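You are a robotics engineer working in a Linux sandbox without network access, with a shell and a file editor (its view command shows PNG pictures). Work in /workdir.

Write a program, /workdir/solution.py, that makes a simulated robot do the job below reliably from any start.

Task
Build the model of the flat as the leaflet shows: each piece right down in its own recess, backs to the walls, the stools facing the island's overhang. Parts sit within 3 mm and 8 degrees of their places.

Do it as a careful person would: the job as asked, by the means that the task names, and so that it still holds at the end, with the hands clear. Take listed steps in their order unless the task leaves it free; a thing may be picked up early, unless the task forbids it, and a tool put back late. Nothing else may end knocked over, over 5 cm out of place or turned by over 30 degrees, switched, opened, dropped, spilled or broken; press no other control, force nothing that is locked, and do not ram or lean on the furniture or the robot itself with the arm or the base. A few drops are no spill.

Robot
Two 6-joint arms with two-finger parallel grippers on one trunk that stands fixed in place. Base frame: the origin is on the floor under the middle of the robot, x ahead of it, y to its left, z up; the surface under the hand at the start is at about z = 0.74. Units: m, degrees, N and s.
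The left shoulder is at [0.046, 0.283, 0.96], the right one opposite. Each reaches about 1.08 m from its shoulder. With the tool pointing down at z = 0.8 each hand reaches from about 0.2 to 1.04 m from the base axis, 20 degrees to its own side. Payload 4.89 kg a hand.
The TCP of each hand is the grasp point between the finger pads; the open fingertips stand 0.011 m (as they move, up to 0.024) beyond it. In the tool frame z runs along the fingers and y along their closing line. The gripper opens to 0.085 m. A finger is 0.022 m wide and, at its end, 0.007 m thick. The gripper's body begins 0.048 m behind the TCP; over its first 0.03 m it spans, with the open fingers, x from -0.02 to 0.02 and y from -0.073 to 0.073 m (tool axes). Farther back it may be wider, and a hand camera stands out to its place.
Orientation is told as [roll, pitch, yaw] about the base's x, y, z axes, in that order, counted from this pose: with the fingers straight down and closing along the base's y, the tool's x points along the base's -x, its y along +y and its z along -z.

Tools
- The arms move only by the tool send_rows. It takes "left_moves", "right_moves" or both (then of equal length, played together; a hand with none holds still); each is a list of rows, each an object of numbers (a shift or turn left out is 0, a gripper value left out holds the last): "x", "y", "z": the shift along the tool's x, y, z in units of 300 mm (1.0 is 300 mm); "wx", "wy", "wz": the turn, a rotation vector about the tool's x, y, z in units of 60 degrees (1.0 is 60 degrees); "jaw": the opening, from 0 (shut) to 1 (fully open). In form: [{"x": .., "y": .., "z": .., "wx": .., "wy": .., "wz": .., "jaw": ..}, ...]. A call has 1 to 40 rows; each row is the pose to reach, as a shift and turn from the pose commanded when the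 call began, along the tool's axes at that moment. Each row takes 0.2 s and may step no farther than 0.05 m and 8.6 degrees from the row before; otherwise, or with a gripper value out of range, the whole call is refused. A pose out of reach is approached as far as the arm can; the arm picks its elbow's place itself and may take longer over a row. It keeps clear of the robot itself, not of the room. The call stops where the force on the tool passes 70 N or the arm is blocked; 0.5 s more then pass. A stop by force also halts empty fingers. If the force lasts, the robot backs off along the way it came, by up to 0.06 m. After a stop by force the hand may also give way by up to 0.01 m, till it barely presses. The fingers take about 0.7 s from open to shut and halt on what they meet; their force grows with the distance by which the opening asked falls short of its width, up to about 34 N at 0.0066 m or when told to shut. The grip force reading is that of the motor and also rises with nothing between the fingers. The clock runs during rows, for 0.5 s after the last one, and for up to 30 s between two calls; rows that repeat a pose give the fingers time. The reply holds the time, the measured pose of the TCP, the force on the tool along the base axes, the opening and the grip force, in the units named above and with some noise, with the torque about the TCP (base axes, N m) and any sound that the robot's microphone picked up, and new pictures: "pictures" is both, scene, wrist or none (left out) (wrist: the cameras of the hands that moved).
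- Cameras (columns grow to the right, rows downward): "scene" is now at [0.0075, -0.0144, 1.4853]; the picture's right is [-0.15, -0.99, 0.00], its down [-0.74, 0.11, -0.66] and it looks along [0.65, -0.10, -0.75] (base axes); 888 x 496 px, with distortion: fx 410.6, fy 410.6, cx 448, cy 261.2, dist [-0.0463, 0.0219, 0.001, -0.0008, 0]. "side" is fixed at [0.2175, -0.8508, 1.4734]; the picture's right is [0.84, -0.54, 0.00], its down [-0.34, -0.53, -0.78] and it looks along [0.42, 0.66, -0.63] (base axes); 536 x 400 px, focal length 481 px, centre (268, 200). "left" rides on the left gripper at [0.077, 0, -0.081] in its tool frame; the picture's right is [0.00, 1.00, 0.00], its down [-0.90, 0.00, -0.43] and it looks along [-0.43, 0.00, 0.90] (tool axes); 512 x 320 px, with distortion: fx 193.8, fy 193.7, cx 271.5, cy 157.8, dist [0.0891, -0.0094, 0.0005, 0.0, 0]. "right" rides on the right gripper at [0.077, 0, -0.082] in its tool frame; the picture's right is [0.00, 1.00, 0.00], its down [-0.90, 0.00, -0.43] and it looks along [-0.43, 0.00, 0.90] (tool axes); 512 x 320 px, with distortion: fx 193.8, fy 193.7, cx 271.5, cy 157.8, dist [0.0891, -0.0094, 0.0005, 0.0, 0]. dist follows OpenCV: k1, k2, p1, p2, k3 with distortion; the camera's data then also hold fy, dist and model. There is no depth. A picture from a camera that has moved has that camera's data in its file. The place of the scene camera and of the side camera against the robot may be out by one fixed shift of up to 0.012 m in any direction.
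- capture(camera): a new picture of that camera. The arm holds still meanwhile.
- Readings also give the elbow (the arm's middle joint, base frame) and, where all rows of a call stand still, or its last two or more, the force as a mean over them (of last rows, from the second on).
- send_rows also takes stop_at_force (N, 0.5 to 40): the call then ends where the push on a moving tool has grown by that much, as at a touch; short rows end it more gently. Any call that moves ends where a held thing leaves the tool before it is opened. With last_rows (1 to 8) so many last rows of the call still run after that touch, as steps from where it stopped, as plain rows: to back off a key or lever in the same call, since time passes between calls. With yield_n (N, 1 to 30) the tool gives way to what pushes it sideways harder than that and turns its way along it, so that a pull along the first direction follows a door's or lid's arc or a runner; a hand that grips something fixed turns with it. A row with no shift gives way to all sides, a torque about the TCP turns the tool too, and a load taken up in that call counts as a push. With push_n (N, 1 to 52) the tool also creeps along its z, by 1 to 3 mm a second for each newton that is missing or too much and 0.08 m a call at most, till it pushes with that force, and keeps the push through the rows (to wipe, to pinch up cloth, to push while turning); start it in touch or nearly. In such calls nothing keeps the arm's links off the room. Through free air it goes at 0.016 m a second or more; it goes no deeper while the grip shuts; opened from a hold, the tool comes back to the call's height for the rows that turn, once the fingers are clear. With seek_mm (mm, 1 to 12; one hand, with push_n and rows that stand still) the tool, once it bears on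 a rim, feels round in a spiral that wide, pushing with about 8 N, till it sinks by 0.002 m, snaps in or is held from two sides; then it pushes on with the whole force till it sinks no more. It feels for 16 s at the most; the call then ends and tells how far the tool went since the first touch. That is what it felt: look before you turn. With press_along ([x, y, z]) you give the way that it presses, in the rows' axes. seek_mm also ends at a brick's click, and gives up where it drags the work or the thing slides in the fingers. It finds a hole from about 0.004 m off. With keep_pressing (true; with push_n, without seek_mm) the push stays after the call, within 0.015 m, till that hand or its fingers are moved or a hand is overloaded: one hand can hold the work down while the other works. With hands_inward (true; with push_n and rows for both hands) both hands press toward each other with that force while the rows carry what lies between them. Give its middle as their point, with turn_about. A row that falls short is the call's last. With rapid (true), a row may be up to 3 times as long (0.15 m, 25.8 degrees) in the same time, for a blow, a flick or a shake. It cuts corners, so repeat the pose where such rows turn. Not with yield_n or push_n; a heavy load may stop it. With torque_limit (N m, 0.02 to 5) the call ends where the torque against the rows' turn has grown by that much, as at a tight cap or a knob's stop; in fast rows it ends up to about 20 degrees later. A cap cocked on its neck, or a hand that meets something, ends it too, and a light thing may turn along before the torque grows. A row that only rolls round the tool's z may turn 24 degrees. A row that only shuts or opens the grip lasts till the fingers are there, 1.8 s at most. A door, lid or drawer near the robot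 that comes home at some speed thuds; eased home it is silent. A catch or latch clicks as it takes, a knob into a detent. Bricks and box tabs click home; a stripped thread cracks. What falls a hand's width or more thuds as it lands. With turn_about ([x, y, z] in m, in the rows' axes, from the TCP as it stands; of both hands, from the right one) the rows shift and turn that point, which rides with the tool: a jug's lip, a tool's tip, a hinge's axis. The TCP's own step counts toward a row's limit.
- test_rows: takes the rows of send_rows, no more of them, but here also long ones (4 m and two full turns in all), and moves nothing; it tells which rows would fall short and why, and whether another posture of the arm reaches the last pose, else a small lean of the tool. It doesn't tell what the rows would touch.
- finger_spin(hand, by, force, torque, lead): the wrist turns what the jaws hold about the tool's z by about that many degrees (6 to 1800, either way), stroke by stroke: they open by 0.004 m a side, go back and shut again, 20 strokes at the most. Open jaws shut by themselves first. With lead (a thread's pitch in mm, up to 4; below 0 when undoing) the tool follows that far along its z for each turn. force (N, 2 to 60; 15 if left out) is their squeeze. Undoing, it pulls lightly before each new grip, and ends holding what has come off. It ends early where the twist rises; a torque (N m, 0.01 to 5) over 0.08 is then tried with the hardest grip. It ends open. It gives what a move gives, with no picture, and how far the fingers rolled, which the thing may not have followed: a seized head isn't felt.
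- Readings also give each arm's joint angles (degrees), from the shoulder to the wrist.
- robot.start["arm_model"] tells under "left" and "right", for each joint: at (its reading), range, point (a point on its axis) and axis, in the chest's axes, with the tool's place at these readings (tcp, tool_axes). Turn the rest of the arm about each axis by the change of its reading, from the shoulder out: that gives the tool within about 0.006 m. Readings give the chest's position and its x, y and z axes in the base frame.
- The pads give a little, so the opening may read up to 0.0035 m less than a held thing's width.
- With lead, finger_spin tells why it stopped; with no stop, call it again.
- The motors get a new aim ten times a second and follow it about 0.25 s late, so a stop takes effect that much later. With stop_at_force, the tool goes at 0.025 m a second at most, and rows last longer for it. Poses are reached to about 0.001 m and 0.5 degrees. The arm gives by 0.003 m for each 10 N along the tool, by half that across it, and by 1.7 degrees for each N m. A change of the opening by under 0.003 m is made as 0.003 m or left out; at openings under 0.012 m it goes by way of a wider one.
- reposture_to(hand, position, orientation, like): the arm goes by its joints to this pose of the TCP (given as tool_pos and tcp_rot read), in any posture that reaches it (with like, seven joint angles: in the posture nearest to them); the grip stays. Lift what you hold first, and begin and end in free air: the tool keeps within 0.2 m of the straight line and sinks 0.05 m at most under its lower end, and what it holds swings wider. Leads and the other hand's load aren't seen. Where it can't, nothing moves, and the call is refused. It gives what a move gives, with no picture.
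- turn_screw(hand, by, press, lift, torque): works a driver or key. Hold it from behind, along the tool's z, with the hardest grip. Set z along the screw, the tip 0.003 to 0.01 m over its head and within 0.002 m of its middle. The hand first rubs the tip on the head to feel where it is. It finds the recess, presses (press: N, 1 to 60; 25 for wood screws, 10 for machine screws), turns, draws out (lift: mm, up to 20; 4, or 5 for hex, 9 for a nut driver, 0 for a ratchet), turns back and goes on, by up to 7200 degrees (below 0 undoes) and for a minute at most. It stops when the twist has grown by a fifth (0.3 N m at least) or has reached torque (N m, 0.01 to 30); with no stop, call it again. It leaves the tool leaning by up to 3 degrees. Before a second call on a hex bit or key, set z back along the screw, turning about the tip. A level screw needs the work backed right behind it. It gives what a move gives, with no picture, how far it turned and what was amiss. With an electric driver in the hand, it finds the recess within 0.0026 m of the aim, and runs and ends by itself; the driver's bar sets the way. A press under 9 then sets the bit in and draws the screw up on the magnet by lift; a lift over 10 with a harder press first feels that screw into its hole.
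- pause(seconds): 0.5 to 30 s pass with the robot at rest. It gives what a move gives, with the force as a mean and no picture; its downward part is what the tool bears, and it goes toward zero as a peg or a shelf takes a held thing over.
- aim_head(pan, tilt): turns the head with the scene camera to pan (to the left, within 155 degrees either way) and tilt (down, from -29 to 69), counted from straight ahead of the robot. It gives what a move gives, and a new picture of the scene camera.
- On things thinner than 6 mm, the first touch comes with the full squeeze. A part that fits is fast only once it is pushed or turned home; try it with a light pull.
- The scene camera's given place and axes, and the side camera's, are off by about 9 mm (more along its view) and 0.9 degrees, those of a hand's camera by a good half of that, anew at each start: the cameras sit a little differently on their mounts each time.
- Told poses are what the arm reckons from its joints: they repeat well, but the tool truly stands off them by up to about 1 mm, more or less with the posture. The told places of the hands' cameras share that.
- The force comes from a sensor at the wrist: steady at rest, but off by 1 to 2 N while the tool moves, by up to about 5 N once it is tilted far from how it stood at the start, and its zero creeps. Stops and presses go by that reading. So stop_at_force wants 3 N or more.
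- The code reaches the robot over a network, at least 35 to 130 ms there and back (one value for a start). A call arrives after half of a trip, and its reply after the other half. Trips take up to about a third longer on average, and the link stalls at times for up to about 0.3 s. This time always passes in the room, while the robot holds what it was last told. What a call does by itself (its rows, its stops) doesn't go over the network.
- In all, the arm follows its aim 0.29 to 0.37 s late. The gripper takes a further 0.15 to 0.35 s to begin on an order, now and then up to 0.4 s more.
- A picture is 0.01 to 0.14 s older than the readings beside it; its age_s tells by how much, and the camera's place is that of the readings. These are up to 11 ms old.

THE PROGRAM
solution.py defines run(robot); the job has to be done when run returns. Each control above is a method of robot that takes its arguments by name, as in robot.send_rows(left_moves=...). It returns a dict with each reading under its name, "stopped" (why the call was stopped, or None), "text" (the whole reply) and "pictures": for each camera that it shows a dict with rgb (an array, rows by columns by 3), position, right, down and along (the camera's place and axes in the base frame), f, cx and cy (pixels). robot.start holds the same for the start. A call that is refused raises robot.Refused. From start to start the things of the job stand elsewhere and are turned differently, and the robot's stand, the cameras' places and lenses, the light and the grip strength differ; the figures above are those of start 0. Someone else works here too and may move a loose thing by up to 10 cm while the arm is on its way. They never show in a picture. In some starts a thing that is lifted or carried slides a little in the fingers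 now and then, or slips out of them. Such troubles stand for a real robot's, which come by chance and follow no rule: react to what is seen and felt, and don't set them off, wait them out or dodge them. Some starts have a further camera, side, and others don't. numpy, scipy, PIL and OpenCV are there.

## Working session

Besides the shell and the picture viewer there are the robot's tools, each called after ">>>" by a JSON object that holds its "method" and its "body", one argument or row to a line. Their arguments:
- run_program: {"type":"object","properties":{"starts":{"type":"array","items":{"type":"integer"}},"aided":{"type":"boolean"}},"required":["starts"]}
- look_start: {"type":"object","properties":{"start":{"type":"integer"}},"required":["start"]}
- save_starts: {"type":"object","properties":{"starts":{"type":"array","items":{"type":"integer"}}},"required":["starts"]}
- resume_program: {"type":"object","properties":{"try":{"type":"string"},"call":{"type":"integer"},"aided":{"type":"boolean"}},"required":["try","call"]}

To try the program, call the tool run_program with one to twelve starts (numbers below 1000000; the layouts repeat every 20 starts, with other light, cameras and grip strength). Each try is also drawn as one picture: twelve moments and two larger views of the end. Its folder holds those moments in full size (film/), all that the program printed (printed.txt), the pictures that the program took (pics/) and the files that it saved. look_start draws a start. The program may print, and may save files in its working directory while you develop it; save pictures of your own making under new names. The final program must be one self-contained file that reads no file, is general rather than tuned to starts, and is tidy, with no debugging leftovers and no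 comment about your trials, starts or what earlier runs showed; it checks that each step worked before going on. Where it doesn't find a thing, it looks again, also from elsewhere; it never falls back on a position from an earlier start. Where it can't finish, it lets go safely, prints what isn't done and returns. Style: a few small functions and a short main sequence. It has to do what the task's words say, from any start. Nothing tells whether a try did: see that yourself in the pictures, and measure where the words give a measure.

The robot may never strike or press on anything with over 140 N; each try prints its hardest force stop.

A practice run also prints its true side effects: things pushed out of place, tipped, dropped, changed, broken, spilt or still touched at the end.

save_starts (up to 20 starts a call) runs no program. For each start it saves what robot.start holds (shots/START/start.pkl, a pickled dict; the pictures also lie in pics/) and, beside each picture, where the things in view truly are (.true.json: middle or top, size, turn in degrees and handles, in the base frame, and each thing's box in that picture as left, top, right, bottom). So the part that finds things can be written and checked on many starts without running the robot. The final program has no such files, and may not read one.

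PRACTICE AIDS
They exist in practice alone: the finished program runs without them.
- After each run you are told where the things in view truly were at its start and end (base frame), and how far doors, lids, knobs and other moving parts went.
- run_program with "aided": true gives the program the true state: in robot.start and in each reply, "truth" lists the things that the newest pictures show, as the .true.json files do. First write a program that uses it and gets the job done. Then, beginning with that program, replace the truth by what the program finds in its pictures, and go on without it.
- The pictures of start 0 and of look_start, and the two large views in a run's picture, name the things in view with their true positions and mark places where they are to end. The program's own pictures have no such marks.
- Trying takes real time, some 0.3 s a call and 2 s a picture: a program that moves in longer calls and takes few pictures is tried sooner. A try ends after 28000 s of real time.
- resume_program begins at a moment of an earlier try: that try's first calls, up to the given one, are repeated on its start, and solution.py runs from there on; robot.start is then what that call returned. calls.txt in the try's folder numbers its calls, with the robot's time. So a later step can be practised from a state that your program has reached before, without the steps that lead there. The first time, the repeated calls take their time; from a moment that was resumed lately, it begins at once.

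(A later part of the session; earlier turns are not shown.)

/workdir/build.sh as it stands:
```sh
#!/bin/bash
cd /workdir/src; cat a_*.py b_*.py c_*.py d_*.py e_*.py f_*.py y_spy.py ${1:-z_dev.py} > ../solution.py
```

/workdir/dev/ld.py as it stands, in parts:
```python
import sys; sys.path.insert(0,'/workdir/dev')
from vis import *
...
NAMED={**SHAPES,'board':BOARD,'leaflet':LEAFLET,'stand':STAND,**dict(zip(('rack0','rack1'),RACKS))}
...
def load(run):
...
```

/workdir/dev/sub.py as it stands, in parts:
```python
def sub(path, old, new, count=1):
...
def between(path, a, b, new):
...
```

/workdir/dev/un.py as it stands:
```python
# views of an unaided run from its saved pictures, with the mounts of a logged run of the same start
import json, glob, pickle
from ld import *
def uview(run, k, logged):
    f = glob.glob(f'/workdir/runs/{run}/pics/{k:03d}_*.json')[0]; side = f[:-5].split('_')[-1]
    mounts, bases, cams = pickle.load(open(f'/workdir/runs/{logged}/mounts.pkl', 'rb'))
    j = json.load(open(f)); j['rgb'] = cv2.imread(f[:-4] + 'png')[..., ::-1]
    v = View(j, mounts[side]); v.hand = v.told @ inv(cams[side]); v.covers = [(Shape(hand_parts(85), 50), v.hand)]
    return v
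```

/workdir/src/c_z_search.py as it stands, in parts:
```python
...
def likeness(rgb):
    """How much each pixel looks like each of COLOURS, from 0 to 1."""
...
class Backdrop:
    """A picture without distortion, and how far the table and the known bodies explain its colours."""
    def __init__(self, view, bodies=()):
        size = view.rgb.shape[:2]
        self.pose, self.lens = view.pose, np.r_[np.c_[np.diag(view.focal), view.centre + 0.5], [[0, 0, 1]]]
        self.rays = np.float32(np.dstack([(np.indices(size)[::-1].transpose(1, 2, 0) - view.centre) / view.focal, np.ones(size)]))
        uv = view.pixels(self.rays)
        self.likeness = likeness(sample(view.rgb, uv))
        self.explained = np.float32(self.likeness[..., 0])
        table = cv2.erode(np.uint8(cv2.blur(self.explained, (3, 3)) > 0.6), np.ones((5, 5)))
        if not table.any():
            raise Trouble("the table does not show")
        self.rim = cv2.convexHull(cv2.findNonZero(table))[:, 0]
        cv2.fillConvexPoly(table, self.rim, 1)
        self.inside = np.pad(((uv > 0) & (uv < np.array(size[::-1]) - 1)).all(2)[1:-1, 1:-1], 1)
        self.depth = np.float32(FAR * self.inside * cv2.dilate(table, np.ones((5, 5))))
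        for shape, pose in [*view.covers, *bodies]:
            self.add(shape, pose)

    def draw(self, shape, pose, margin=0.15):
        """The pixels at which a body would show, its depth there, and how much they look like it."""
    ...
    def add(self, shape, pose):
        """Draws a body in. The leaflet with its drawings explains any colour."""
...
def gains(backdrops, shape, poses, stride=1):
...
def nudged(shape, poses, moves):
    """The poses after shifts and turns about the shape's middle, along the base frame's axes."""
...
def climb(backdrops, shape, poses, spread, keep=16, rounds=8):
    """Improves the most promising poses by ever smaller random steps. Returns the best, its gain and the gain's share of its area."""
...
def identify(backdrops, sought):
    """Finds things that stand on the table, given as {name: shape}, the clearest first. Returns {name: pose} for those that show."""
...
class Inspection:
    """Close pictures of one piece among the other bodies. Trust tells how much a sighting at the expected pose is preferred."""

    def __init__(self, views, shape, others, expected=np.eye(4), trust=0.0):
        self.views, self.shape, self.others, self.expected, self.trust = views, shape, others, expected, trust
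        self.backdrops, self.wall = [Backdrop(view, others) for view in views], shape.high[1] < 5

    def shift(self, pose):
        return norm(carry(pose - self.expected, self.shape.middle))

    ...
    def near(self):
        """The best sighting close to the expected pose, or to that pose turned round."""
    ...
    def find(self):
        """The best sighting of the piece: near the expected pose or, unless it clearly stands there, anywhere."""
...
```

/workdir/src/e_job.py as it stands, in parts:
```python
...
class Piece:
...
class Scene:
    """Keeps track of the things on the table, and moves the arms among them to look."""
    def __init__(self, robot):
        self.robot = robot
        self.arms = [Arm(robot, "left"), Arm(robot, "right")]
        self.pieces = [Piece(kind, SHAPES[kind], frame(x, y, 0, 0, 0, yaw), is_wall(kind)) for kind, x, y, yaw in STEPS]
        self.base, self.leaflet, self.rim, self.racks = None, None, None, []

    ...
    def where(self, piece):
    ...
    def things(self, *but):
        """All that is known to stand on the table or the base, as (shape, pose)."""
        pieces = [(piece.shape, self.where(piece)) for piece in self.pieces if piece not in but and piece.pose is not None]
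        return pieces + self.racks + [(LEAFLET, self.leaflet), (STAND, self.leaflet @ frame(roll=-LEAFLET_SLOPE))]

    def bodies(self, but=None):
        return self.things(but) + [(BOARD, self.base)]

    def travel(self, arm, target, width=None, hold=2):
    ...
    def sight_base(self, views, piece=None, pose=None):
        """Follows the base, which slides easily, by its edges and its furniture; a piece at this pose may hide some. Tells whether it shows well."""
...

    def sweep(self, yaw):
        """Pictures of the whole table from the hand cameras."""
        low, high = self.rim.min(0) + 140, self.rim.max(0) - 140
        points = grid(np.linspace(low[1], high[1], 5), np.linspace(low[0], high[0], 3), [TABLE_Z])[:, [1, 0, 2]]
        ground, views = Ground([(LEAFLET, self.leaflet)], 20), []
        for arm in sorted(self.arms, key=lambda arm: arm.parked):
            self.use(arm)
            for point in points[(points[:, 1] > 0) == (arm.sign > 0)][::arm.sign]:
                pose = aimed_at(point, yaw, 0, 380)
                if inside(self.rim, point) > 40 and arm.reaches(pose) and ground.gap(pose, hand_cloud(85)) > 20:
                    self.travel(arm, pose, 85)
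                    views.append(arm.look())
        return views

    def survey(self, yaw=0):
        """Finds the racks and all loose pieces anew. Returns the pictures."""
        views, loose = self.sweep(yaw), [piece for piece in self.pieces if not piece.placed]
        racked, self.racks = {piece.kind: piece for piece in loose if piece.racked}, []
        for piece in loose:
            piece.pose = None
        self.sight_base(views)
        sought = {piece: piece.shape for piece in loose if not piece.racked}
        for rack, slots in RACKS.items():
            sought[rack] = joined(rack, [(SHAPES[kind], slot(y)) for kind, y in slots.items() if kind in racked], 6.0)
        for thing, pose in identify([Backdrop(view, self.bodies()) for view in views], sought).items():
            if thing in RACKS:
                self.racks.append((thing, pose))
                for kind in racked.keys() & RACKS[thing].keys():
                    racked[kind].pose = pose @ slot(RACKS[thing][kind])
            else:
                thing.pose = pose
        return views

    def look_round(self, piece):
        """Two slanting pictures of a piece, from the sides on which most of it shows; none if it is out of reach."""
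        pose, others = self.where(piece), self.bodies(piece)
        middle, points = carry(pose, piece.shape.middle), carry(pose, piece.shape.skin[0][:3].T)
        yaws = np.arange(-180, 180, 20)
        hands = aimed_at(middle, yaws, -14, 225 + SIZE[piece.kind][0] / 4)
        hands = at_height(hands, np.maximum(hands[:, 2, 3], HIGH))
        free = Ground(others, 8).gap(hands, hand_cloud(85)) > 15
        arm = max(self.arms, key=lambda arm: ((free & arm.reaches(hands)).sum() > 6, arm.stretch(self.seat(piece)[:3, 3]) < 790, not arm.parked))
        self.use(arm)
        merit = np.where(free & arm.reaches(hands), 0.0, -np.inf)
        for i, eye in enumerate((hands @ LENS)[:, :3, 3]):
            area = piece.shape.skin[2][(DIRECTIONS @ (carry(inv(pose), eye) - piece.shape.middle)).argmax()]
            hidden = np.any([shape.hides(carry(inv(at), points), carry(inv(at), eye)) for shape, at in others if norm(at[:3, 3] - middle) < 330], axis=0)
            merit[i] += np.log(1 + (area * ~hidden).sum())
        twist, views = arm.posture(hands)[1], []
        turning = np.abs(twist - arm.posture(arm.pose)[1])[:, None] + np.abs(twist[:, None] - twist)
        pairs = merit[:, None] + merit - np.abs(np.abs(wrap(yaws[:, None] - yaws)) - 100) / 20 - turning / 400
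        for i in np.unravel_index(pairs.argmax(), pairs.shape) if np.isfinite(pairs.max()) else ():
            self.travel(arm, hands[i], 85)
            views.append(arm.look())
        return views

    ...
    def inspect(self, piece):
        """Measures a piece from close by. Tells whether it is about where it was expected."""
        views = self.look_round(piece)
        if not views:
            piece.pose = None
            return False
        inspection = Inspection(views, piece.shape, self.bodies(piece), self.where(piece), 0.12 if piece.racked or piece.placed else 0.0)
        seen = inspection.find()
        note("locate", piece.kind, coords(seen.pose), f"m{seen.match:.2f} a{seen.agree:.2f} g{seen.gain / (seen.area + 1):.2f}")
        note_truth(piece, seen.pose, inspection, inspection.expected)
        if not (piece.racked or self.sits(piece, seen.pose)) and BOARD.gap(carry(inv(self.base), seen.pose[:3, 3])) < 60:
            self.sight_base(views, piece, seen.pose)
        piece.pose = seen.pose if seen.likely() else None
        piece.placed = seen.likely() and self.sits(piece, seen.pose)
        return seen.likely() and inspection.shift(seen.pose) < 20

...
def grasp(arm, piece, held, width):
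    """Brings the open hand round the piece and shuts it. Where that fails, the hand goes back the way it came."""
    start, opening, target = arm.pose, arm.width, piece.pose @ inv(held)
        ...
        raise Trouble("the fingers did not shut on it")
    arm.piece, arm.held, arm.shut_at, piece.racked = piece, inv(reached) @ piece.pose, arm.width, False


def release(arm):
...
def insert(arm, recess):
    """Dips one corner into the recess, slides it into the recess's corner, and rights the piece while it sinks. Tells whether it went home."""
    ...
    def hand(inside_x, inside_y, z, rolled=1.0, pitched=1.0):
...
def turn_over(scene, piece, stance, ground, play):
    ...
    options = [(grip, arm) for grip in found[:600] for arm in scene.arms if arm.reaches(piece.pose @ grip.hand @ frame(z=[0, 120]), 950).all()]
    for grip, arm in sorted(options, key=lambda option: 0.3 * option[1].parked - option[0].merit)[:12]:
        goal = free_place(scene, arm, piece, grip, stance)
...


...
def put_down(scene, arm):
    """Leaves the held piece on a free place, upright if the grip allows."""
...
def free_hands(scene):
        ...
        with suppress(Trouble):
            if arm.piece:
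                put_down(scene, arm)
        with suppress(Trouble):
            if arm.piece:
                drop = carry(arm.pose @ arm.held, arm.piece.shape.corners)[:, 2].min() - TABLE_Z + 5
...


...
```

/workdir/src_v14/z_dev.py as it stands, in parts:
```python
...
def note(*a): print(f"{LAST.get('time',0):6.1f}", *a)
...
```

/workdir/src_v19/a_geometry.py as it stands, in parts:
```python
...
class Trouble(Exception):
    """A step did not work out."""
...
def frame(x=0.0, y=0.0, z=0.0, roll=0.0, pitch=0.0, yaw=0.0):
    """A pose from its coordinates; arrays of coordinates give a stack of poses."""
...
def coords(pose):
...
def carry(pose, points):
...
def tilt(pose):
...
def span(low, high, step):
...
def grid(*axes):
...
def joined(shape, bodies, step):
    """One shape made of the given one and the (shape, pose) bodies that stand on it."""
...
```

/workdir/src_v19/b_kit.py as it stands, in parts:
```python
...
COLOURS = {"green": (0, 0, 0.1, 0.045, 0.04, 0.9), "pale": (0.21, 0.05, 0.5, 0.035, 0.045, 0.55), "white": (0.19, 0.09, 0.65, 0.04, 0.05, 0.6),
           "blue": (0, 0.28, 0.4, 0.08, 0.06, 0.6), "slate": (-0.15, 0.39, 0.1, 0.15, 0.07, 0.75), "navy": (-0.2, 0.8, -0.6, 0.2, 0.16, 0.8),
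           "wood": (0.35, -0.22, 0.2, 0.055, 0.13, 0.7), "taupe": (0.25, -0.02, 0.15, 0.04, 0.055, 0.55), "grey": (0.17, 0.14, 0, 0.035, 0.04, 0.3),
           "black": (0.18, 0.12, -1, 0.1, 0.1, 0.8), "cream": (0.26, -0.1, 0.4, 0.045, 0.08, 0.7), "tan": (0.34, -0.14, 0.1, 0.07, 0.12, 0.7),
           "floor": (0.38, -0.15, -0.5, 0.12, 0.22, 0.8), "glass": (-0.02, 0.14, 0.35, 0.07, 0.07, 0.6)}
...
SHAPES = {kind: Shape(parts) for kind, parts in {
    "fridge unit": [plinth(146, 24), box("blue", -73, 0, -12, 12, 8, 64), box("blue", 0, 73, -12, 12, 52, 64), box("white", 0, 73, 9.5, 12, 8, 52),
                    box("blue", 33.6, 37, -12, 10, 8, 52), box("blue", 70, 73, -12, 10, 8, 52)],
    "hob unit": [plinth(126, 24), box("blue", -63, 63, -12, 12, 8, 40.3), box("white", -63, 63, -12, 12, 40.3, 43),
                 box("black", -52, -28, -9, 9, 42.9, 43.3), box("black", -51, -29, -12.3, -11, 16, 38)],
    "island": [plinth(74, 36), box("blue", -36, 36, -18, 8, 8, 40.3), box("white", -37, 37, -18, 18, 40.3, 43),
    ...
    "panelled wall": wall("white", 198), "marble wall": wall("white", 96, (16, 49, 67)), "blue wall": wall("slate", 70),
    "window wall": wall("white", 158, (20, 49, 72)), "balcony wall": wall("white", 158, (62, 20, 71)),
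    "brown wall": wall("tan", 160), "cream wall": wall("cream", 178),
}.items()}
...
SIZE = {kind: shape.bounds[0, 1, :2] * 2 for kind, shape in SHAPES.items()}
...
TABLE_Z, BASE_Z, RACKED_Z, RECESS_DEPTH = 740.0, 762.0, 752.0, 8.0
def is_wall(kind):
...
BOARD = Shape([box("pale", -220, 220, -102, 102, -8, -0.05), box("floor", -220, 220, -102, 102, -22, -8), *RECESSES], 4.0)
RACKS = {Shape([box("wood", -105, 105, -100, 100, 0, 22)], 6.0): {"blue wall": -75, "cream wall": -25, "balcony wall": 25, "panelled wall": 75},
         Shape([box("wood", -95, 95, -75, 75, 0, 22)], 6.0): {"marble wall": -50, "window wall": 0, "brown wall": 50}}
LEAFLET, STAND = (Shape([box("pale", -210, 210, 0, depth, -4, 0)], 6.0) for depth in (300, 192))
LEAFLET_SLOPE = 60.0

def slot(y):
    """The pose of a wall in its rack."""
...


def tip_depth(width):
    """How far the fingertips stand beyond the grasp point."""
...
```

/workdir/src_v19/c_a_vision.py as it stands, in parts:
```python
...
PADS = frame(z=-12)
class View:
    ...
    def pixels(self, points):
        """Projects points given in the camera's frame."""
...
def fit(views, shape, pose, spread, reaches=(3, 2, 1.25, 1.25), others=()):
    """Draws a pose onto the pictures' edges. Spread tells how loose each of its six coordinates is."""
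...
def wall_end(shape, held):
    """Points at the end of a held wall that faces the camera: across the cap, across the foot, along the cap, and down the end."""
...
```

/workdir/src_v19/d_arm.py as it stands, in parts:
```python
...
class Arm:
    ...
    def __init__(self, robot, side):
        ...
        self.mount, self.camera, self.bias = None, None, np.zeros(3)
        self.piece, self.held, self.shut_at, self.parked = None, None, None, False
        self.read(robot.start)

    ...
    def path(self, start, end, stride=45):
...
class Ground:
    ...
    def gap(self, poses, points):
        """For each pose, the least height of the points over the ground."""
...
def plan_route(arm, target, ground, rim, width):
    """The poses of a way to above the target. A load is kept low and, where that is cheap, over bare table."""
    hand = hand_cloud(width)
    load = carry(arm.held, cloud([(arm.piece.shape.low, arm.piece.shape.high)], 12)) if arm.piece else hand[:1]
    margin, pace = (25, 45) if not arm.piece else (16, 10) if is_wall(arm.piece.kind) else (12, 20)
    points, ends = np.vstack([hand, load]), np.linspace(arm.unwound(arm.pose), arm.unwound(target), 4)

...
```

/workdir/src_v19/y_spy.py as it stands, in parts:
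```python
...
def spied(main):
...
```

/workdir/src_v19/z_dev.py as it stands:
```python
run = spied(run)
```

```bash
cd /workdir; timeout 550 dev/go <<'EOF'
from un import *
L,view,E,B=load('027_start121')
e=[e for e in E if e['kind']=='cream wall' and not e['placed']][0]
print(coords(e['expected']), coords(e['pose']))
solution.note=lambda *a: print(*a)
exp=e['expected']
for ks in ((641,643),(645,647)):
    vs=[uview('026_start121',k,'027_start121') for k in ks]
    for rep in range(2):
        ins=Inspection(vs,SHAPES['cream wall'],e['others'],exp,0.12)
        n=ins.near(); print('near',coords(n.pose),round(n.match,2),round(n.agree,2),round(n.gain),n.area)
        s=ins.find(); print('find',coords(s.pose),round(s.match,2),round(s.agree,2),round(s.gain),s.area)
    for b in ins.backdrops:
        px,_,like=b.draw(SHAPES['cream wall'],exp); print(len(like),'like',like.mean().round(2),'explained',b.explained[px].mean().round(2),{c:round(float(b.likeness[px][:,i].mean()),2) for i,c in enumerate(COLOURS) if b.likeness[px][:,i].mean()>0.15})
v=uview('026_start121',643,'027_start121'); print(v.rgb[215:225,280:300].mean((0,1)), v.rgb[140:150,240:250].mean((0,1)), v.rgb[60:80,300:340].mean((0,1)), v.rgb[105:110,330:340].mean((0,1)))
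EOF
```

```text
[642.4 259.  752.    0.    0.  -91.2] [639.8 253.9 752.1  -0.   -0.  -90. ]
      best 0.23(0.63,0.31) 0.39(0.74,0.49) 0.42(0.71,0.51) 0.37(0.77,0.41) 0.36(0.76,0.37)
      best 0.44(0.71,0.51) 0.80(0.92,0.81) 0.55(0.90,0.66) -0.00(0.57,0.32) -0.00(0.60,0.31) -0.01(0.61,0.31) 0.02(0.64,0.33) 0.02(0.66,0.35) -0.00(0.66,0.28)
near [652.1 278.2 753.6 -23.6   0.  117. ] 0.92 0.81 1942 5840
      best 0.24(0.63,0.31) 0.37(0.70,0.47) 0.41(0.72,0.53) 0.38(0.78,0.42) 0.38(0.78,0.42)
      best 0.41(0.72,0.53) 0.70(0.90,0.72) 0.23(0.76,0.40) 0.00(0.57,0.32) 0.01(0.60,0.31) -0.00(0.61,0.31) 0.02(0.64,0.33) 0.03(0.66,0.35) -0.00(0.66,0.28)
      best 0.21(0.56,0.29) 0.19(0.62,0.33) 0.69(0.67,0.68) 0.46(0.73,0.42) 0.58(0.69,0.57) 0.68(0.74,0.75) 0.66(0.67,0.59) 0.43(0.74,0.42) 0.35(0.67,0.22) 0.34(0.71,0.28) 0.62(0.66,0.54) 0.43(0.74,0.39) 0.52(0.66,0.48) 0.61(0.70,0.65) 0.79(0.74,0.80) 0.44(0.71,0.41) 0.30(0.29,0.33) -0.35(0.05,0.13) 0.06(0.08,0.19) -0.27(0.06,0.15)
      best 0.93(0.74,0.80) 0.80(0.70,0.74) 0.72(0.68,0.61) 0.84(0.74,0.79) 0.75(0.70,0.67) 0.77(0.73,0.70) 0.79(0.73,0.72) 0.85(0.73,0.82) 0.76(0.74,0.65) 0.79(0.72,0.75) 0.77(0.72,0.75)
      best 0.80(0.90,0.72) 1.20(0.74,0.80)
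      best 1.09(0.70,0.76) 1.11(0.74,0.80)
find [ 634.3  390.9  744.   -90.    -0.  -153.1] 0.74 0.8 3599 5701
      best 0.24(0.63,0.31) 0.32(0.77,0.41) 0.21(0.76,0.29) 0.43(0.78,0.51) 0.37(0.77,0.42)
      best 0.43(0.78,0.51) 0.33(0.78,0.49) 0.35(0.80,0.54) 0.01(0.57,0.32) 0.01(0.60,0.31) -0.00(0.61,0.31) 0.03(0.64,0.33) 0.03(0.66,0.35) -0.00(0.66,0.28)
near [651.2 266.9 761.9  -0.   -0.  -62.5] 0.78 0.51 1092 7059
      best 0.24(0.63,0.31) 0.39(0.71,0.48) 0.42(0.72,0.53) 0.40(0.78,0.45) 0.41(0.78,0.46)
      best 0.44(0.72,0.53) 0.59(0.86,0.58) 0.75(0.91,0.80) -0.00(0.57,0.32) -0.00(0.60,0.31) -0.01(0.61,0.31) 0.02(0.64,0.33) 0.02(0.66,0.35) -0.01(0.66,0.28)
      best 0.20(0.57,0.28) 0.26(0.66,0.39) 0.22(0.57,0.30) 0.30(0.69,0.41) 0.59(0.69,0.57) 0.71(0.74,0.78) 0.34(0.67,0.22) 0.38(0.71,0.32) 0.35(0.67,0.22) 0.39(0.71,0.33) 0.37(0.66,0.24) 0.40(0.71,0.33) 0.50(0.65,0.45) 0.62(0.71,0.64) 0.78(0.73,0.78) 0.47(0.75,0.42) 0.05(0.17,0.10) -0.47(0.06,0.14) 0.31(0.29,0.35) 0.12(0.21,0.23)
      best 0.89(0.73,0.78) 0.74(0.69,0.63) 0.74(0.69,0.64) 0.83(0.74,0.79) 0.84(0.74,0.81) 0.77(0.73,0.72) 0.77(0.73,0.70) 0.84(0.73,0.81) 0.81(0.73,0.78) 0.75(0.72,0.72) 0.73(0.71,0.71)
      best 0.81(0.91,0.80) 1.17(0.73,0.78)
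      best 1.07(0.69,0.74) 1.09(0.73,0.78)
find [ 632.4  389.9  744.   -90.    -0.  -153. ] 0.73 0.78 3477 5588
3800 like 0.52 explained 0.7 {'wood': 0.61, 'taupe': 0.26, 'cream': 0.56, 'tan': 0.58, 'floor': 0.26}
2271 like 0.82 explained 0.75 {'pale': 0.78, 'white': 0.57, 'wood': 0.73, 'taupe': 0.86, 'cream': 0.9, 'tan': 0.77, 'glass': 0.15}
      best 0.24(0.62,0.34) 0.39(0.70,0.46) 0.35(0.72,0.42) 0.32(0.75,0.37) 0.38(0.77,0.44)
      best 0.40(0.70,0.46) 0.58(0.85,0.70) 0.45(0.82,0.62) 0.01(0.59,0.33) -0.01(0.60,0.30) -0.02(0.62,0.30) -0.00(0.63,0.34) -0.03(0.64,0.28) -0.04(0.65,0.25)
near [641.2 273.2 749.2  14.5   0.  -63.2] 0.85 0.7 1912 6014
      best 0.23(0.62,0.34) 0.33(0.78,0.43) 0.38(0.71,0.47) 0.38(0.77,0.46) 0.35(0.76,0.41)
      best 0.38(0.77,0.46) 0.29(0.76,0.45) 0.43(0.80,0.65) 0.02(0.59,0.33) -0.01(0.60,0.30) -0.01(0.62,0.30) 0.01(0.63,0.34) -0.02(0.64,0.28) -0.03(0.65,0.25)
      best 0.20(0.55,0.30) 0.25(0.65,0.38) 0.65(0.65,0.64) 0.44(0.73,0.41) 0.51(0.67,0.50) 0.59(0.69,0.62) 0.68(0.67,0.66) 0.39(0.72,0.32) 0.32(0.62,0.21) 0.32(0.66,0.24) 0.61(0.66,0.54) 0.45(0.73,0.42) 0.63(0.68,0.68) 0.62(0.74,0.66) 0.78(0.73,0.79) 0.45(0.71,0.41) 0.20(0.64,0.18) 0.29(0.71,0.36) 0.27(0.27,0.29) -0.25(0.06,0.13)
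      best 0.91(0.73,0.79) 0.73(0.70,0.67) 0.75(0.71,0.66) 0.83(0.74,0.77) 0.80(0.74,0.71) 0.80(0.73,0.76) 0.77(0.73,0.72) 0.83(0.73,0.81) 0.77(0.74,0.68) 0.78(0.72,0.74) 0.68(0.70,0.63)
      best 0.48(0.80,0.65) 1.05(0.73,0.79)
      best 1.08(0.70,0.73) 1.10(0.73,0.78)
find [ 634.2  390.8  744.   -90.    -0.  -153. ] 0.73 0.78 3831 6021
      best 0.24(0.62,0.34) 0.43(0.74,0.56) 0.43(0.72,0.52) 0.37(0.77,0.45) 0.32(0.75,0.37)
      best 0.44(0.74,0.56) 0.62(0.90,0.73) 0.35(0.82,0.46) 0.01(0.59,0.33) -0.01(0.60,0.30) -0.02(0.62,0.30) -0.00(0.63,0.34) -0.03(0.64,0.28) -0.04(0.65,0.25)
near [646.4 276.  751.2  19.2   0.2 -63.6] 0.9 0.73 2103 6025
      best 0.24(0.62,0.34) 0.42(0.72,0.52) 0.38(0.71,0.45) 0.34(0.77,0.38) 0.40(0.78,0.46)
      best 0.43(0.72,0.52) 0.73(0.93,0.89) 0.41(0.81,0.60) 0.01(0.59,0.33) -0.01(0.60,0.30) -0.01(0.62,0.30) 0.00(0.63,0.34) -0.03(0.64,0.28) -0.03(0.65,0.25)
      best 0.16(0.53,0.29) 0.16(0.65,0.36) 0.16(0.54,0.28) 0.13(0.66,0.30) 0.47(0.67,0.51) 0.61(0.74,0.82) 0.57(0.64,0.63) 0.34(0.70,0.41) 0.28(0.63,0.21) 0.23(0.66,0.25) 0.50(0.61,0.53) 0.38(0.74,0.46) 0.40(0.65,0.41) 0.53(0.71,0.68) 0.60(0.68,0.72) 0.39(0.75,0.47) 0.30(0.26,0.34) 0.02(0.07,0.27) -0.03(0.37,0.13) -0.53(0.22,0.14)
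      best 0.88(0.74,0.82) 0.77(0.70,0.67) 0.76(0.67,0.66) 0.83(0.73,0.71) 0.89(0.74,0.82) 0.77(0.72,0.71) 0.84(0.74,0.75) 0.91(0.74,0.87) 0.89(0.74,0.83) 0.76(0.73,0.63) 0.77(0.72,0.68)
      best 0.82(0.93,0.89) 1.12(0.74,0.87)
      best 1.08(0.72,0.78) 1.12(0.74,0.87)
find [635.6 393.  748.3  89.3  -3.5  27.8] 0.74 0.87 3980 6655
2585 like 0.84 explained 0.74 {'pale': 0.79, 'white': 0.58, 'wood': 0.74, 'taupe': 0.87, 'cream': 0.91, 'tan': 0.78, 'glass': 0.16}
4828 like 0.51 explained 0.7 {'pale': 0.16, 'wood': 0.58, 'taupe': 0.26, 'cream': 0.54, 'tan': 0.56, 'floor': 0.24}
[253.9 244.1 220.1] [105.9 128.5 111.6] [148.  176.2 159.3] [174.2 166.6 138.1]
```

```bash
cd /workdir; timeout 550 dev/go <<'EOF'
from un import *
L,view,E,B=load('027_start121')
e=[e for e in E if e['kind']=='cream wall' and not e['placed']][0]
rack=NAMED['rack0']; rp=[p for s,p in e['others'] if s is rack][0]; print('rack',coords(rp))
others=[(s,p) for s,p in e['others'] if s is not rack and s in (BOARD,LEAFLET,STAND)]
model=joined(rack,[(SHAPES['cream wall'],slot(-25))],6.0)
for k in (494,496,500,504,508,517,578,591,594,641,647,687,761):
    try: v=uview('026_start121',k,'027_start121')
    except Exception: continue
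    g=nudged(model,rp,grid(span(-60,60,10),span(-60,60,10),[0],[0],[0],span(-40,40,5)))
    p,gain,share=climb([Backdrop(v,others)],model,g,[5,5,0,0,0,3])
    p,a=fit([v],model,p,[4,4,.02,.003,.003,2],(5,3,2,1.25),others)
    print(k,coords(p)[[0,1,5]],round(share,2),round(a,2),'hand',coords(v.hand))
EOF
```

```text
rack [667.4 258.5 740.    0.    0.  -91.2]
494 [664.3 257.1 -90.1] 0.85 0.63 hand [678.7 181.9 937.8  -0.1 -14.2  80.2]
496 [665.8 254.1 -89.7] 0.63 0.68 hand [621.  279.6 936.    0.1 -14.  -20. ]
500 [661.7 255.6 -89.6] 0.75 0.53 hand [690.  285.2 866.6  -0.1  -0.2 -90.1]
504 [665.6 255.7 -89.6] 0.67 0.57 hand [690.1 284.2 836.6   0.5   0.2 -89.6]
508 [686.9 238.8 -79.9] 0.75 0.62 hand [652.9 103.5 935.7  -0.1   0.1  -1.2]
517 [672.7 293.7 -61.9] 0.87 0.44 hand [813.8 211.3 916.2   0.2 -13.7  60. ]
578 [675.3 299.9 -65. ] 0.8 0.29 hand [793.7 310.8 929.4  -0.2 -13.9 -39.7]
591 [667.  289.1 -63.2] 0.67 0.66 hand [653.4 103.9 935.4  -0.3  -0.2  -0.8]
594 [670.8 292.3 -63.2] 0.65 0.57 hand [652.8 103.4 865.3  -0.2   0.3  -0.8]
641 [672.7 292.7 -63. ] 0.73 0.54 hand [560.2 387.4 912.5   0.3 -13.8 -20. ]
647 [672.3 292.4 -63.2] 0.74 0.61 hand [581.2 382.3 892.2   0.  -14.2 -20.1]
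687 [675.  293.9 -63.2] 0.59 0.56 hand [572.2 305.3 914.6   0.1 -14.   40.3]
761 [678.9 295.1 -63.2] 0.55 0.45 hand [547.4 292.8 912.6   0.2 -14.2 -20. ]
```

```bash
cd /workdir; timeout 550 dev/go <<'EOF'
from un import *
sh=SHAPES['balcony wall']
held=frame(31,0,-84.7)
for k in (504,508):
    v=uview('026_start121',k,'027_start121')
    pts=wall_end(sh,held)[[1,4]]
    print(k,v.pixels(carry(inv(v.pose)@v.hand@held,pts)))
v=uview('026_start121',508,'027_start121')
M=grid(span(-20,20,1),[0],span(-25,10,1),[0],span(-50,50,1),[0])
uv=v.pixels(carry(inv(v.pose)@v.hand@PADS@frame(*M.T)@inv(PADS)@held,pts))
err=np.abs(uv[:,:,1]-[174,34]).sum(1)
for i in np.argsort(err+0.05*np.abs(M[:,0]))[:6]: print(M[i],err[i].round(1), carry(v.hand@PADS@frame(*M[i])@inv(PADS)@held,sh.corners)[:,2].min().round())
EOF
grep -h "held" runs/02[237]_*/notes.txt | awk '{gsub(/[\[\]]/," "); if ($7>3 || $7<-3) print}' | cut -c1-80 | wc -l; for d in runs/02[0-7]_*; do [ -f $d/notes.txt ] && awk -v d=$d '/ grip /{k=$3" "$4} / held /{s=$0; gsub(/[\[\]]/," "); if (k~/wall/ && ($7>2.5 || $7<-2.5 || $NF<0.7)) print d, k, s}' $d/notes.txt; done | cut -c6-130
```

```text
504 [[266.1 138.2]
 [268.6 103.9]]
508 [[266.1 138.2]
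 [268.6 103.9]]
[ -7.   0. -15.   0.  43.   0.] 0.5 780.0
[-8.  0. -9.  0. 40.  0.] 0.5 788.0
[-9.  0. -2.  0. 37.  0.] 0.5 797.0
[ -6.   0. -23.   0.  47.   0.] 0.7 771.0
[ -6.   0. -25.   0.  48.   0.] 0.7 768.0
[ -6.   0. -24.   0.  47.   0.] 0.7 770.0
38
022_start42 blue wall  804.2 held [ -2.5   0.3  -1.8  -0.  -12.    0.1] 0.52
022_start42 blue wall  809.9 held [ -2.3  -0.    2.8  -0.  -11.1   0. ] 0.52
022_start42 blue wall  814.9 held [ -2.5  -0.1  -2.    0.1 -11.9  -0.1] 0.75
022_start42 blue wall  820.1 held [ -2.5  -0.1  -2.    0.1 -11.9  -0.1] 1.0
022_start48 window wall  836.7 held [ 0.7  0.3  0.2 -0.   3.5 -0.4] 1.18
022_start48 window wall  841.7 held [ 0.7  0.3  0.2  0.   3.5 -0.5] 1.13
022_start48 brown wall  943.4       stop stopped in row 14 (right hand): the held thing left the tool; the commanded pose is 
022_start48 brown wall 1116.7 held [ 0.7  0.1  1.   0.   3.5 -0.3] 1.47
022_start48 brown wall 1121.7 held [ 0.7  0.3  1.  -0.   3.5 -0.5] 1.33
022_start48 cream wall 1166.4       stop stopped in row 7 (right hand): the held thing left the tool; the commanded pose is n
022_start49 brown wall  977.2       stop stopped in row 11 (right hand): the held thing left the tool; the commanded pose is 
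022_start50 balcony wall  848.2 held [ 0.7 -0.  -1.3 -0.   3.2  0.2] 1.39
022_start50 balcony wall  853.3 held [ 0.7 -0.  -1.  -0.   3.2  0.2] 1.46
023_start43 cream wall 1364.0 held [ 0.7  0.   1.2 -0.   3.5  0.1] 1.49
023_start43 cream wall 1369.6 held [ 0.7  0.   1.2 -0.   3.5  0.1] 1.44
023_start51 balcony wall 1562.2       stop stopped in row 6 (right hand): the held thing left the tool; the commanded pose is
023_start51 balcony wall 1719.8 held [  1.   -0.  -12.   -0.    4.9   0.1] 1.3
023_start51 balcony wall 1725.1 held [  1.   -0.  -12.   -0.    4.9   0.1] 1.25
027_start115 balcony wall  878.2 held [  1.   -0.2 -13.8   0.2   5.    0. ] 1.13
027_start115 balcony wall  883.4 held [  1.   -0.2 -13.8   0.1   5.    0.1] 1.27
027_start117 panelled wall  629.6       stop stopped in row 7 (left hand): the held thing left the tool; the commanded pose i
027_start117 panelled wall  873.6       stop stopped in row 22 (left hand): the held thing left the tool; the commanded pose 
027_start117 panelled wall 1173.5       stop stopped in row 12 (right hand): the held thing left the tool; the commanded pose
027_start117 blue wall 1620.1 held [ 0.  0.  0.  0.  0. -0.] 0.68
027_start117 window wall 1678.7 held [ 1.   0.1 -0.8  0.1  4.9 -0. ] 0.74
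027_start117 window wall 1684.4 held [ 1.1  0.2 -1.   0.1  5.1  0. ] 0.86
027_start121 panelled wall  673.3 held [ 0.8  0.1  1.7 -0.   3.7  0.2] 1.77
027_start121 panelled wall  677.6 held [ 0.8  0.1  2.  -0.   3.7  0.2] 1.79
```

```bash
cd /workdir; cp -r src src_v20; grep -n "racks" src/*.py dev/fake.py | cut -c1-170; python - <<'EOF'
import sys; sys.path.insert(0,'/workdir/dev')
from sub import sub, between
sub('d_arm.py', '''        self.piece, self.held, self.shut_at, self.parked = None, None, None, False
''', '''        self.piece, self.held, self.shut_at, self.sag, self.parked = None, None, None, 0.0, False
''')
sub('d_arm.py', '''    margin, pace = (25, 45) if not arm.piece else (16, 10) if is_wall(arm.piece.kind) else (12, 20)
''', '''    margin, pace = (arm.sag, 10 if is_wall(arm.piece.kind) else 20) if arm.piece else (25, 45)
''')
sub('d_arm.py', '''A load is kept low and, where that is cheap, over bare table."""''', '''A load keeps only the height by which it may sag and, where that is cheap, stays over bare table."""''')
sub('e_job.py', '''    arm.piece, arm.held, arm.shut_at, piece.racked = piece, inv(reached) @ piece.pose, arm.width, False
''', '''    arm.piece, arm.held, arm.shut_at, piece.racked = piece, inv(reached) @ piece.pose, arm.width, False
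    arm.sag = 30 if is_wall(piece.kind) else 12
''')
sub('e_job.py', '''            if arm.piece:
                put_down(scene, arm)
''', '''            if arm.piece:
                arm.sag += 0.4 * SIZE[arm.piece.kind][0]  # it may have swung in the fingers
                put_down(scene, arm)
''')
sub('e_job.py', '''key=lambda option: 0.3 * option[1].parked - option[0].merit)[:12]''', '''key=lambda option: 0.3 * option[1].parked + 0.3 * (option[0].width > 60) - option[0].merit)[:12]''')
sub('e_job.py', "self.base, self.leaflet, self.rim, self.racks = None, None, None, []", "self.base, self.leaflet, self.rim, self.racks = None, None, None, {}")
sub('e_job.py', '''        return pieces + self.racks + [(LEAFLET, self.leaflet), (STAND, self.leaflet @ frame(roll=-LEAFLET_SLOPE))]

    def bodies(self, but=None):
        return self.things(but) + [(BOARD, self.base)]
''', '''        racks = [(rack, pose) for rack, pose in self.racks.items() if rack not in but]
        return pieces + racks + [(LEAFLET, self.leaflet), (STAND, self.leaflet @ frame(roll=-LEAFLET_SLOPE))]

    def bodies(self, *but):
        return self.things(*but) + [(BOARD, self.base)]

    def slots(self, rack):
        """The walls that still stand in a rack, with their poses in it."""
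        return {piece: frame(0, RACKS[rack][piece.kind], RACKED_Z - TABLE_Z) for piece in self.pieces if piece.racked and piece.kind in RACKS[rack]}

    def loaded(self, rack):
        return joined(rack, [(piece.shape, slot) for piece, slot in self.slots(rack).items()], 6.0)

    def set_rack(self, rack, pose):
        self.racks[rack] = pose
        for piece, slot in self.slots(rack).items():
            piece.pose = pose @ slot
''')
between('b_kit.py', 'def slot(y):', 'def tip_depth', '')
between('e_job.py', '    def survey(self', '    def look_round', '''    def survey(self, yaw=0):
        """Finds the racks and all loose pieces anew. Returns the pictures."""
        views, loose, self.racks = self.sweep(yaw), [piece for piece in self.pieces if not piece.placed], {}
        for piece in loose:
            piece.pose = None
        self.sight_base(views)
        sought = {piece: piece.shape for piece in loose if not piece.racked} | {rack: self.loaded(rack) for rack in RACKS}
        for thing, pose in identify([Backdrop(view, self.bodies()) for view in views], sought).items():
            if thing in RACKS:
                self.set_rack(thing, pose)
            else:
                thing.pose = pose
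        return views

''')
sub('e_job.py', '''    def sweep(self, yaw):''', '''    def sight_rack(self, views, rack, piece):
        """Follows a rack, with the walls in it, where the pictures of a piece show clearly that it has been pushed."""
        model, pose, others = self.loaded(rack), self.racks[rack], self.bodies(rack, piece, *self.slots(rack))
        backdrops = [Backdrop(view, others) for view in views]
        guesses = nudged(model, pose, grid(span(-96, 96, 16), span(-96, 96, 16), [0], [0], [0], span(-40, 40, 8)))
        options = [pose, climb(backdrops, model, guesses, [8, 8, 0, 0, 0, 4])[0]]
        poses, agree = zip(*(fit(views, model, option, [4, 4, 0.02, 0.003, 0.003, 2], others=others) for option in options))
        gain = gains(backdrops, model, np.array(poses))[0]
        note("   rack", coords(inv(pose) @ poses[1])[[0, 1, 5]], gain.round(), [round(a, 2) for a in agree])
        if gain[1] > 1.05 * gain[0] + 200 and agree[1] > agree[0] + 0.1:
            self.set_rack(rack, poses[1])

    def sweep(self, yaw):''')
sub('e_job.py', '''        inspection = Inspection(views, piece.shape, self.bodies(piece), self.where(piece), 0.12''', '''        for rack, pose in self.racks.items():
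            if not piece.placed and rack.gap(carry(inv(pose), piece.pose[:3, 3])) < 80:
                self.sight_rack(views, rack, piece)
        inspection = Inspection(views, piece.shape, self.bodies(piece), self.where(piece), 0.12''')
EOF
./build.sh z_dev.py; grep -n "slot(" src/*.py dev/*.py | head; python -c "import solution"; python -V
```

```text
src/e_job.py:23:        self.base, self.leaflet, self.rim, self.racks = None, None, None, []
src/e_job.py:34:        return pieces + self.racks + [(LEAFLET, self.leaflet), (STAND, self.leaflet @ frame(roll=-LEAFLET_SLOPE))]
src/e_job.py:127:        """Finds the racks and all loose pieces anew. Returns the pictures."""
src/e_job.py:129:        racked, self.racks = {piece.kind: piece for piece in loose if piece.racked}, []
src/e_job.py:138:                self.racks.append((thing, pose))
dev/fake.py:26:    if 'cream' in D: sc.racks.append((R[0],D['cream'][0]@frame(y=25,z=-12)))
dev/fake.py:27:    if 'window' in D: sc.racks.append((R[1],D['window'][0]@frame(z=-12)))
Python 3.13.15
```

```bash
cd /workdir; cat > dev/racktest.py <<'EOF'
import glob
from un import *
rng=np.random.default_rng(1)
def stub(e):
    sc=Scene.__new__(Scene); sc.racks={s:p for s,p in e['others'] if s in RACKS}; sc.pieces=[]
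    kinds={id(s):k for k,s in SHAPES.items()}
    for s,p in e['others']+[(SHAPES[e['kind']],e['expected'])]:
        if s is BOARD: sc.base=p
        elif s is LEAFLET: sc.leaflet=p
        elif id(s) in kinds:
            k=kinds[id(s)]; racked=any(k in RACKS[r] and norm((at@frame(0,RACKS[r][k],12)-p)[:3,3])<6 and tilt(p)<3 for r,at in sc.racks.items())
            sc.pieces.append(Piece(k,s,np.eye(4),racked,p))
    return sc,sc.pieces[-1]
last=[]
solution.note=lambda *a: last.append(a)
if __name__=='__main__':
  n=false=tried=ok=0; t=time.time()
  for d in sorted(sum((glob.glob(f'runs/{a}*') for a in sys.argv[1:]),[])):
    L,view,E,B=load(d[5:])
    for e in E:
        if e['placed']: continue
        sc,piece=stub(e)
        for rack,pose in list(sc.racks.items()):
            if rack.gap(carry(inv(pose),piece.pose[:3,3]))>=80: continue
            vs=[view(i) for i in e['pics']]; sc.sight_rack(vs,rack,piece); n+=1
            if sc.racks[rack] is not pose: false+=1; print('UPDATE',d[5:],e['pics'],e['kind'],*last[-1])
            if rng.uniform()<0.25:
                off=frame(*rng.uniform(-45,45,2),0,0,0,rng.uniform(-28,28)); sc.set_rack(rack,pose@off); sc.sight_rack(vs,rack,piece); tried+=1
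                m=coords(inv(pose)@sc.racks[rack]); good=norm(m[:2])<8 and abs(m[5])<3; ok+=good
                if not good: print('missed',d[5:],e['pics'],e['kind'],'racked' if piece.racked else '',coords(off)[[0,1,5]],m[[0,1,5]],*last[-1][2:])
    del L
  print(n,'looks',false,'updates;',ok,'of',tried,'pushes followed;',round((time.time()-t)/(n+tried),1),'s each')
EOF
(timeout 560 python dev/racktest.py 027_ 022_start4 > /tmp/r1.txt 2>&1 &) ; timeout 560 python dev/racktest.py 023_ > /tmp/r2.txt 2>&1; sleep 5; cat /tmp/r1.txt /tmp/r2.txt | cut -c1-200
```

```text
UPDATE 027_start121 [78, 79] tv unit    rack [ 4.5 -3.3  1.3] [22164. 23676.] [np.float64(0.55), np.float64(0.75)]
101 looks 1 updates; 24 of 24 pushes followed; 1.1 s each
missed 023_start46 [237, 238] blue wall  [15.6 37.7 18.3] [-4.2 11.5 -0.3] [17666. 27748.] [np.float64(0.29), np.float64(0.47)]
UPDATE 023_start52 [182, 183] panelled wall    rack [-11.2  -1.6  -2.5] [ 9215. 16913.] [np.float64(0.33), np.float64(0.44)]
missed 023_start52 [202, 203] panelled wall  [ 41.8  -8.9 -11.5] [-11.6  -1.7  -2.8] [ 2892. 19321.] [np.float64(0.17), np.float64(0.4)]
UPDATE 023_start52 [224, 225] blue wall    rack [-12.   -1.3  -1.9] [19163. 27861.] [np.float64(0.34), np.float64(0.52)]
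missed 023_start52 [224, 225] blue wall racked [ 21.  -28.1  -6. ] [-12.1  -1.5  -1.8] [  913. 27896.] [np.float64(0.18), np.float64(0.48)]
UPDATE 023_start52 [228, 229] blue wall    rack [-12.4  -0.8  -2.1] [14459. 17727.] [np.float64(0.53), np.float64(0.7)]
missed 023_start52 [228, 229] blue wall  [30.7 -9.9 26.6] [-12.4  -0.8  -2.1] [ 4716. 17729.] [np.float64(0.24), np.float64(0.7)]
UPDATE 023_start52 [306, 307] balcony wall    rack [-12.2  -0.4  -2. ] [21848. 27117.] [np.float64(0.52), np.float64(0.72)]
UPDATE 023_start52 [310, 311] balcony wall    rack [-11.7  -1.6  -1.9] [13920. 16031.] [np.float64(0.5), np.float64(0.71)]
UPDATE 023_start52 [404, 405] cream wall    rack [-11.6  -0.8  -1.9] [20410. 27259.] [np.float64(0.57), np.float64(0.73)]
missed 023_start56 [214, 215] cream wall  [-34.4 -12.6 -22.8] [19.9 -1.   0.1] [6683. 9406.] [np.float64(0.24), np.float64(0.6)]
143 looks 6 updates; 29 of 34 pushes followed; 1.0 s each
```

```bash
cd /workdir; cat src/z_drop.py; cat > src/z_doubt.py <<'EOF'


_measure, DICE, DONE = measure, np.random.default_rng(), set()
def measure(scene, arm, grasp_view, gripped):
    recess = _measure(scene, arm, grasp_view, gripped)
    if id(arm.piece) not in DONE:
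        DONE.add(id(arm.piece))
        if DICE.uniform() < (0.4 if is_wall(arm.piece.kind) else 0.1):
            raise Trouble("forced doubt")
    return recess
run = spied(run)
EOF
./build.sh z_doubt.py; python -c "import solution"
```

```text
DEV = np.random.default_rng()
_travel, LEFT = Scene.travel, {}
def travel(self, arm, target, width=None, hold=2):
    n = LEFT.get(id(arm.piece), 0)
    if arm.piece and n < 2 and DEV.random() < (0.1 if n else 0.35 if is_wall(arm.piece.kind) else 0.15):
        LEFT[id(arm.piece)] = n + 1
        poses = plan_route(arm, target, Ground(self.bodies(arm.piece), 8), self.rim, arm.width); k = int(DEV.integers(0, len(poses)))
        arm.follow(poses[:k]); w = arm.width; piece = arm.piece; arm.piece = None
        arm.send((poses[k:] + poses[-1:] * 3)[:3], w + 7)
        piece.pose = arm.pose @ arm.held; note('DROP', piece.kind, coords(piece.pose), k, len(poses))
        arm.grip(w + 12)
        raise Trouble('dropped')
    _travel(self, arm, target, width, hold)
Scene.travel = travel
run = spied(run)
```

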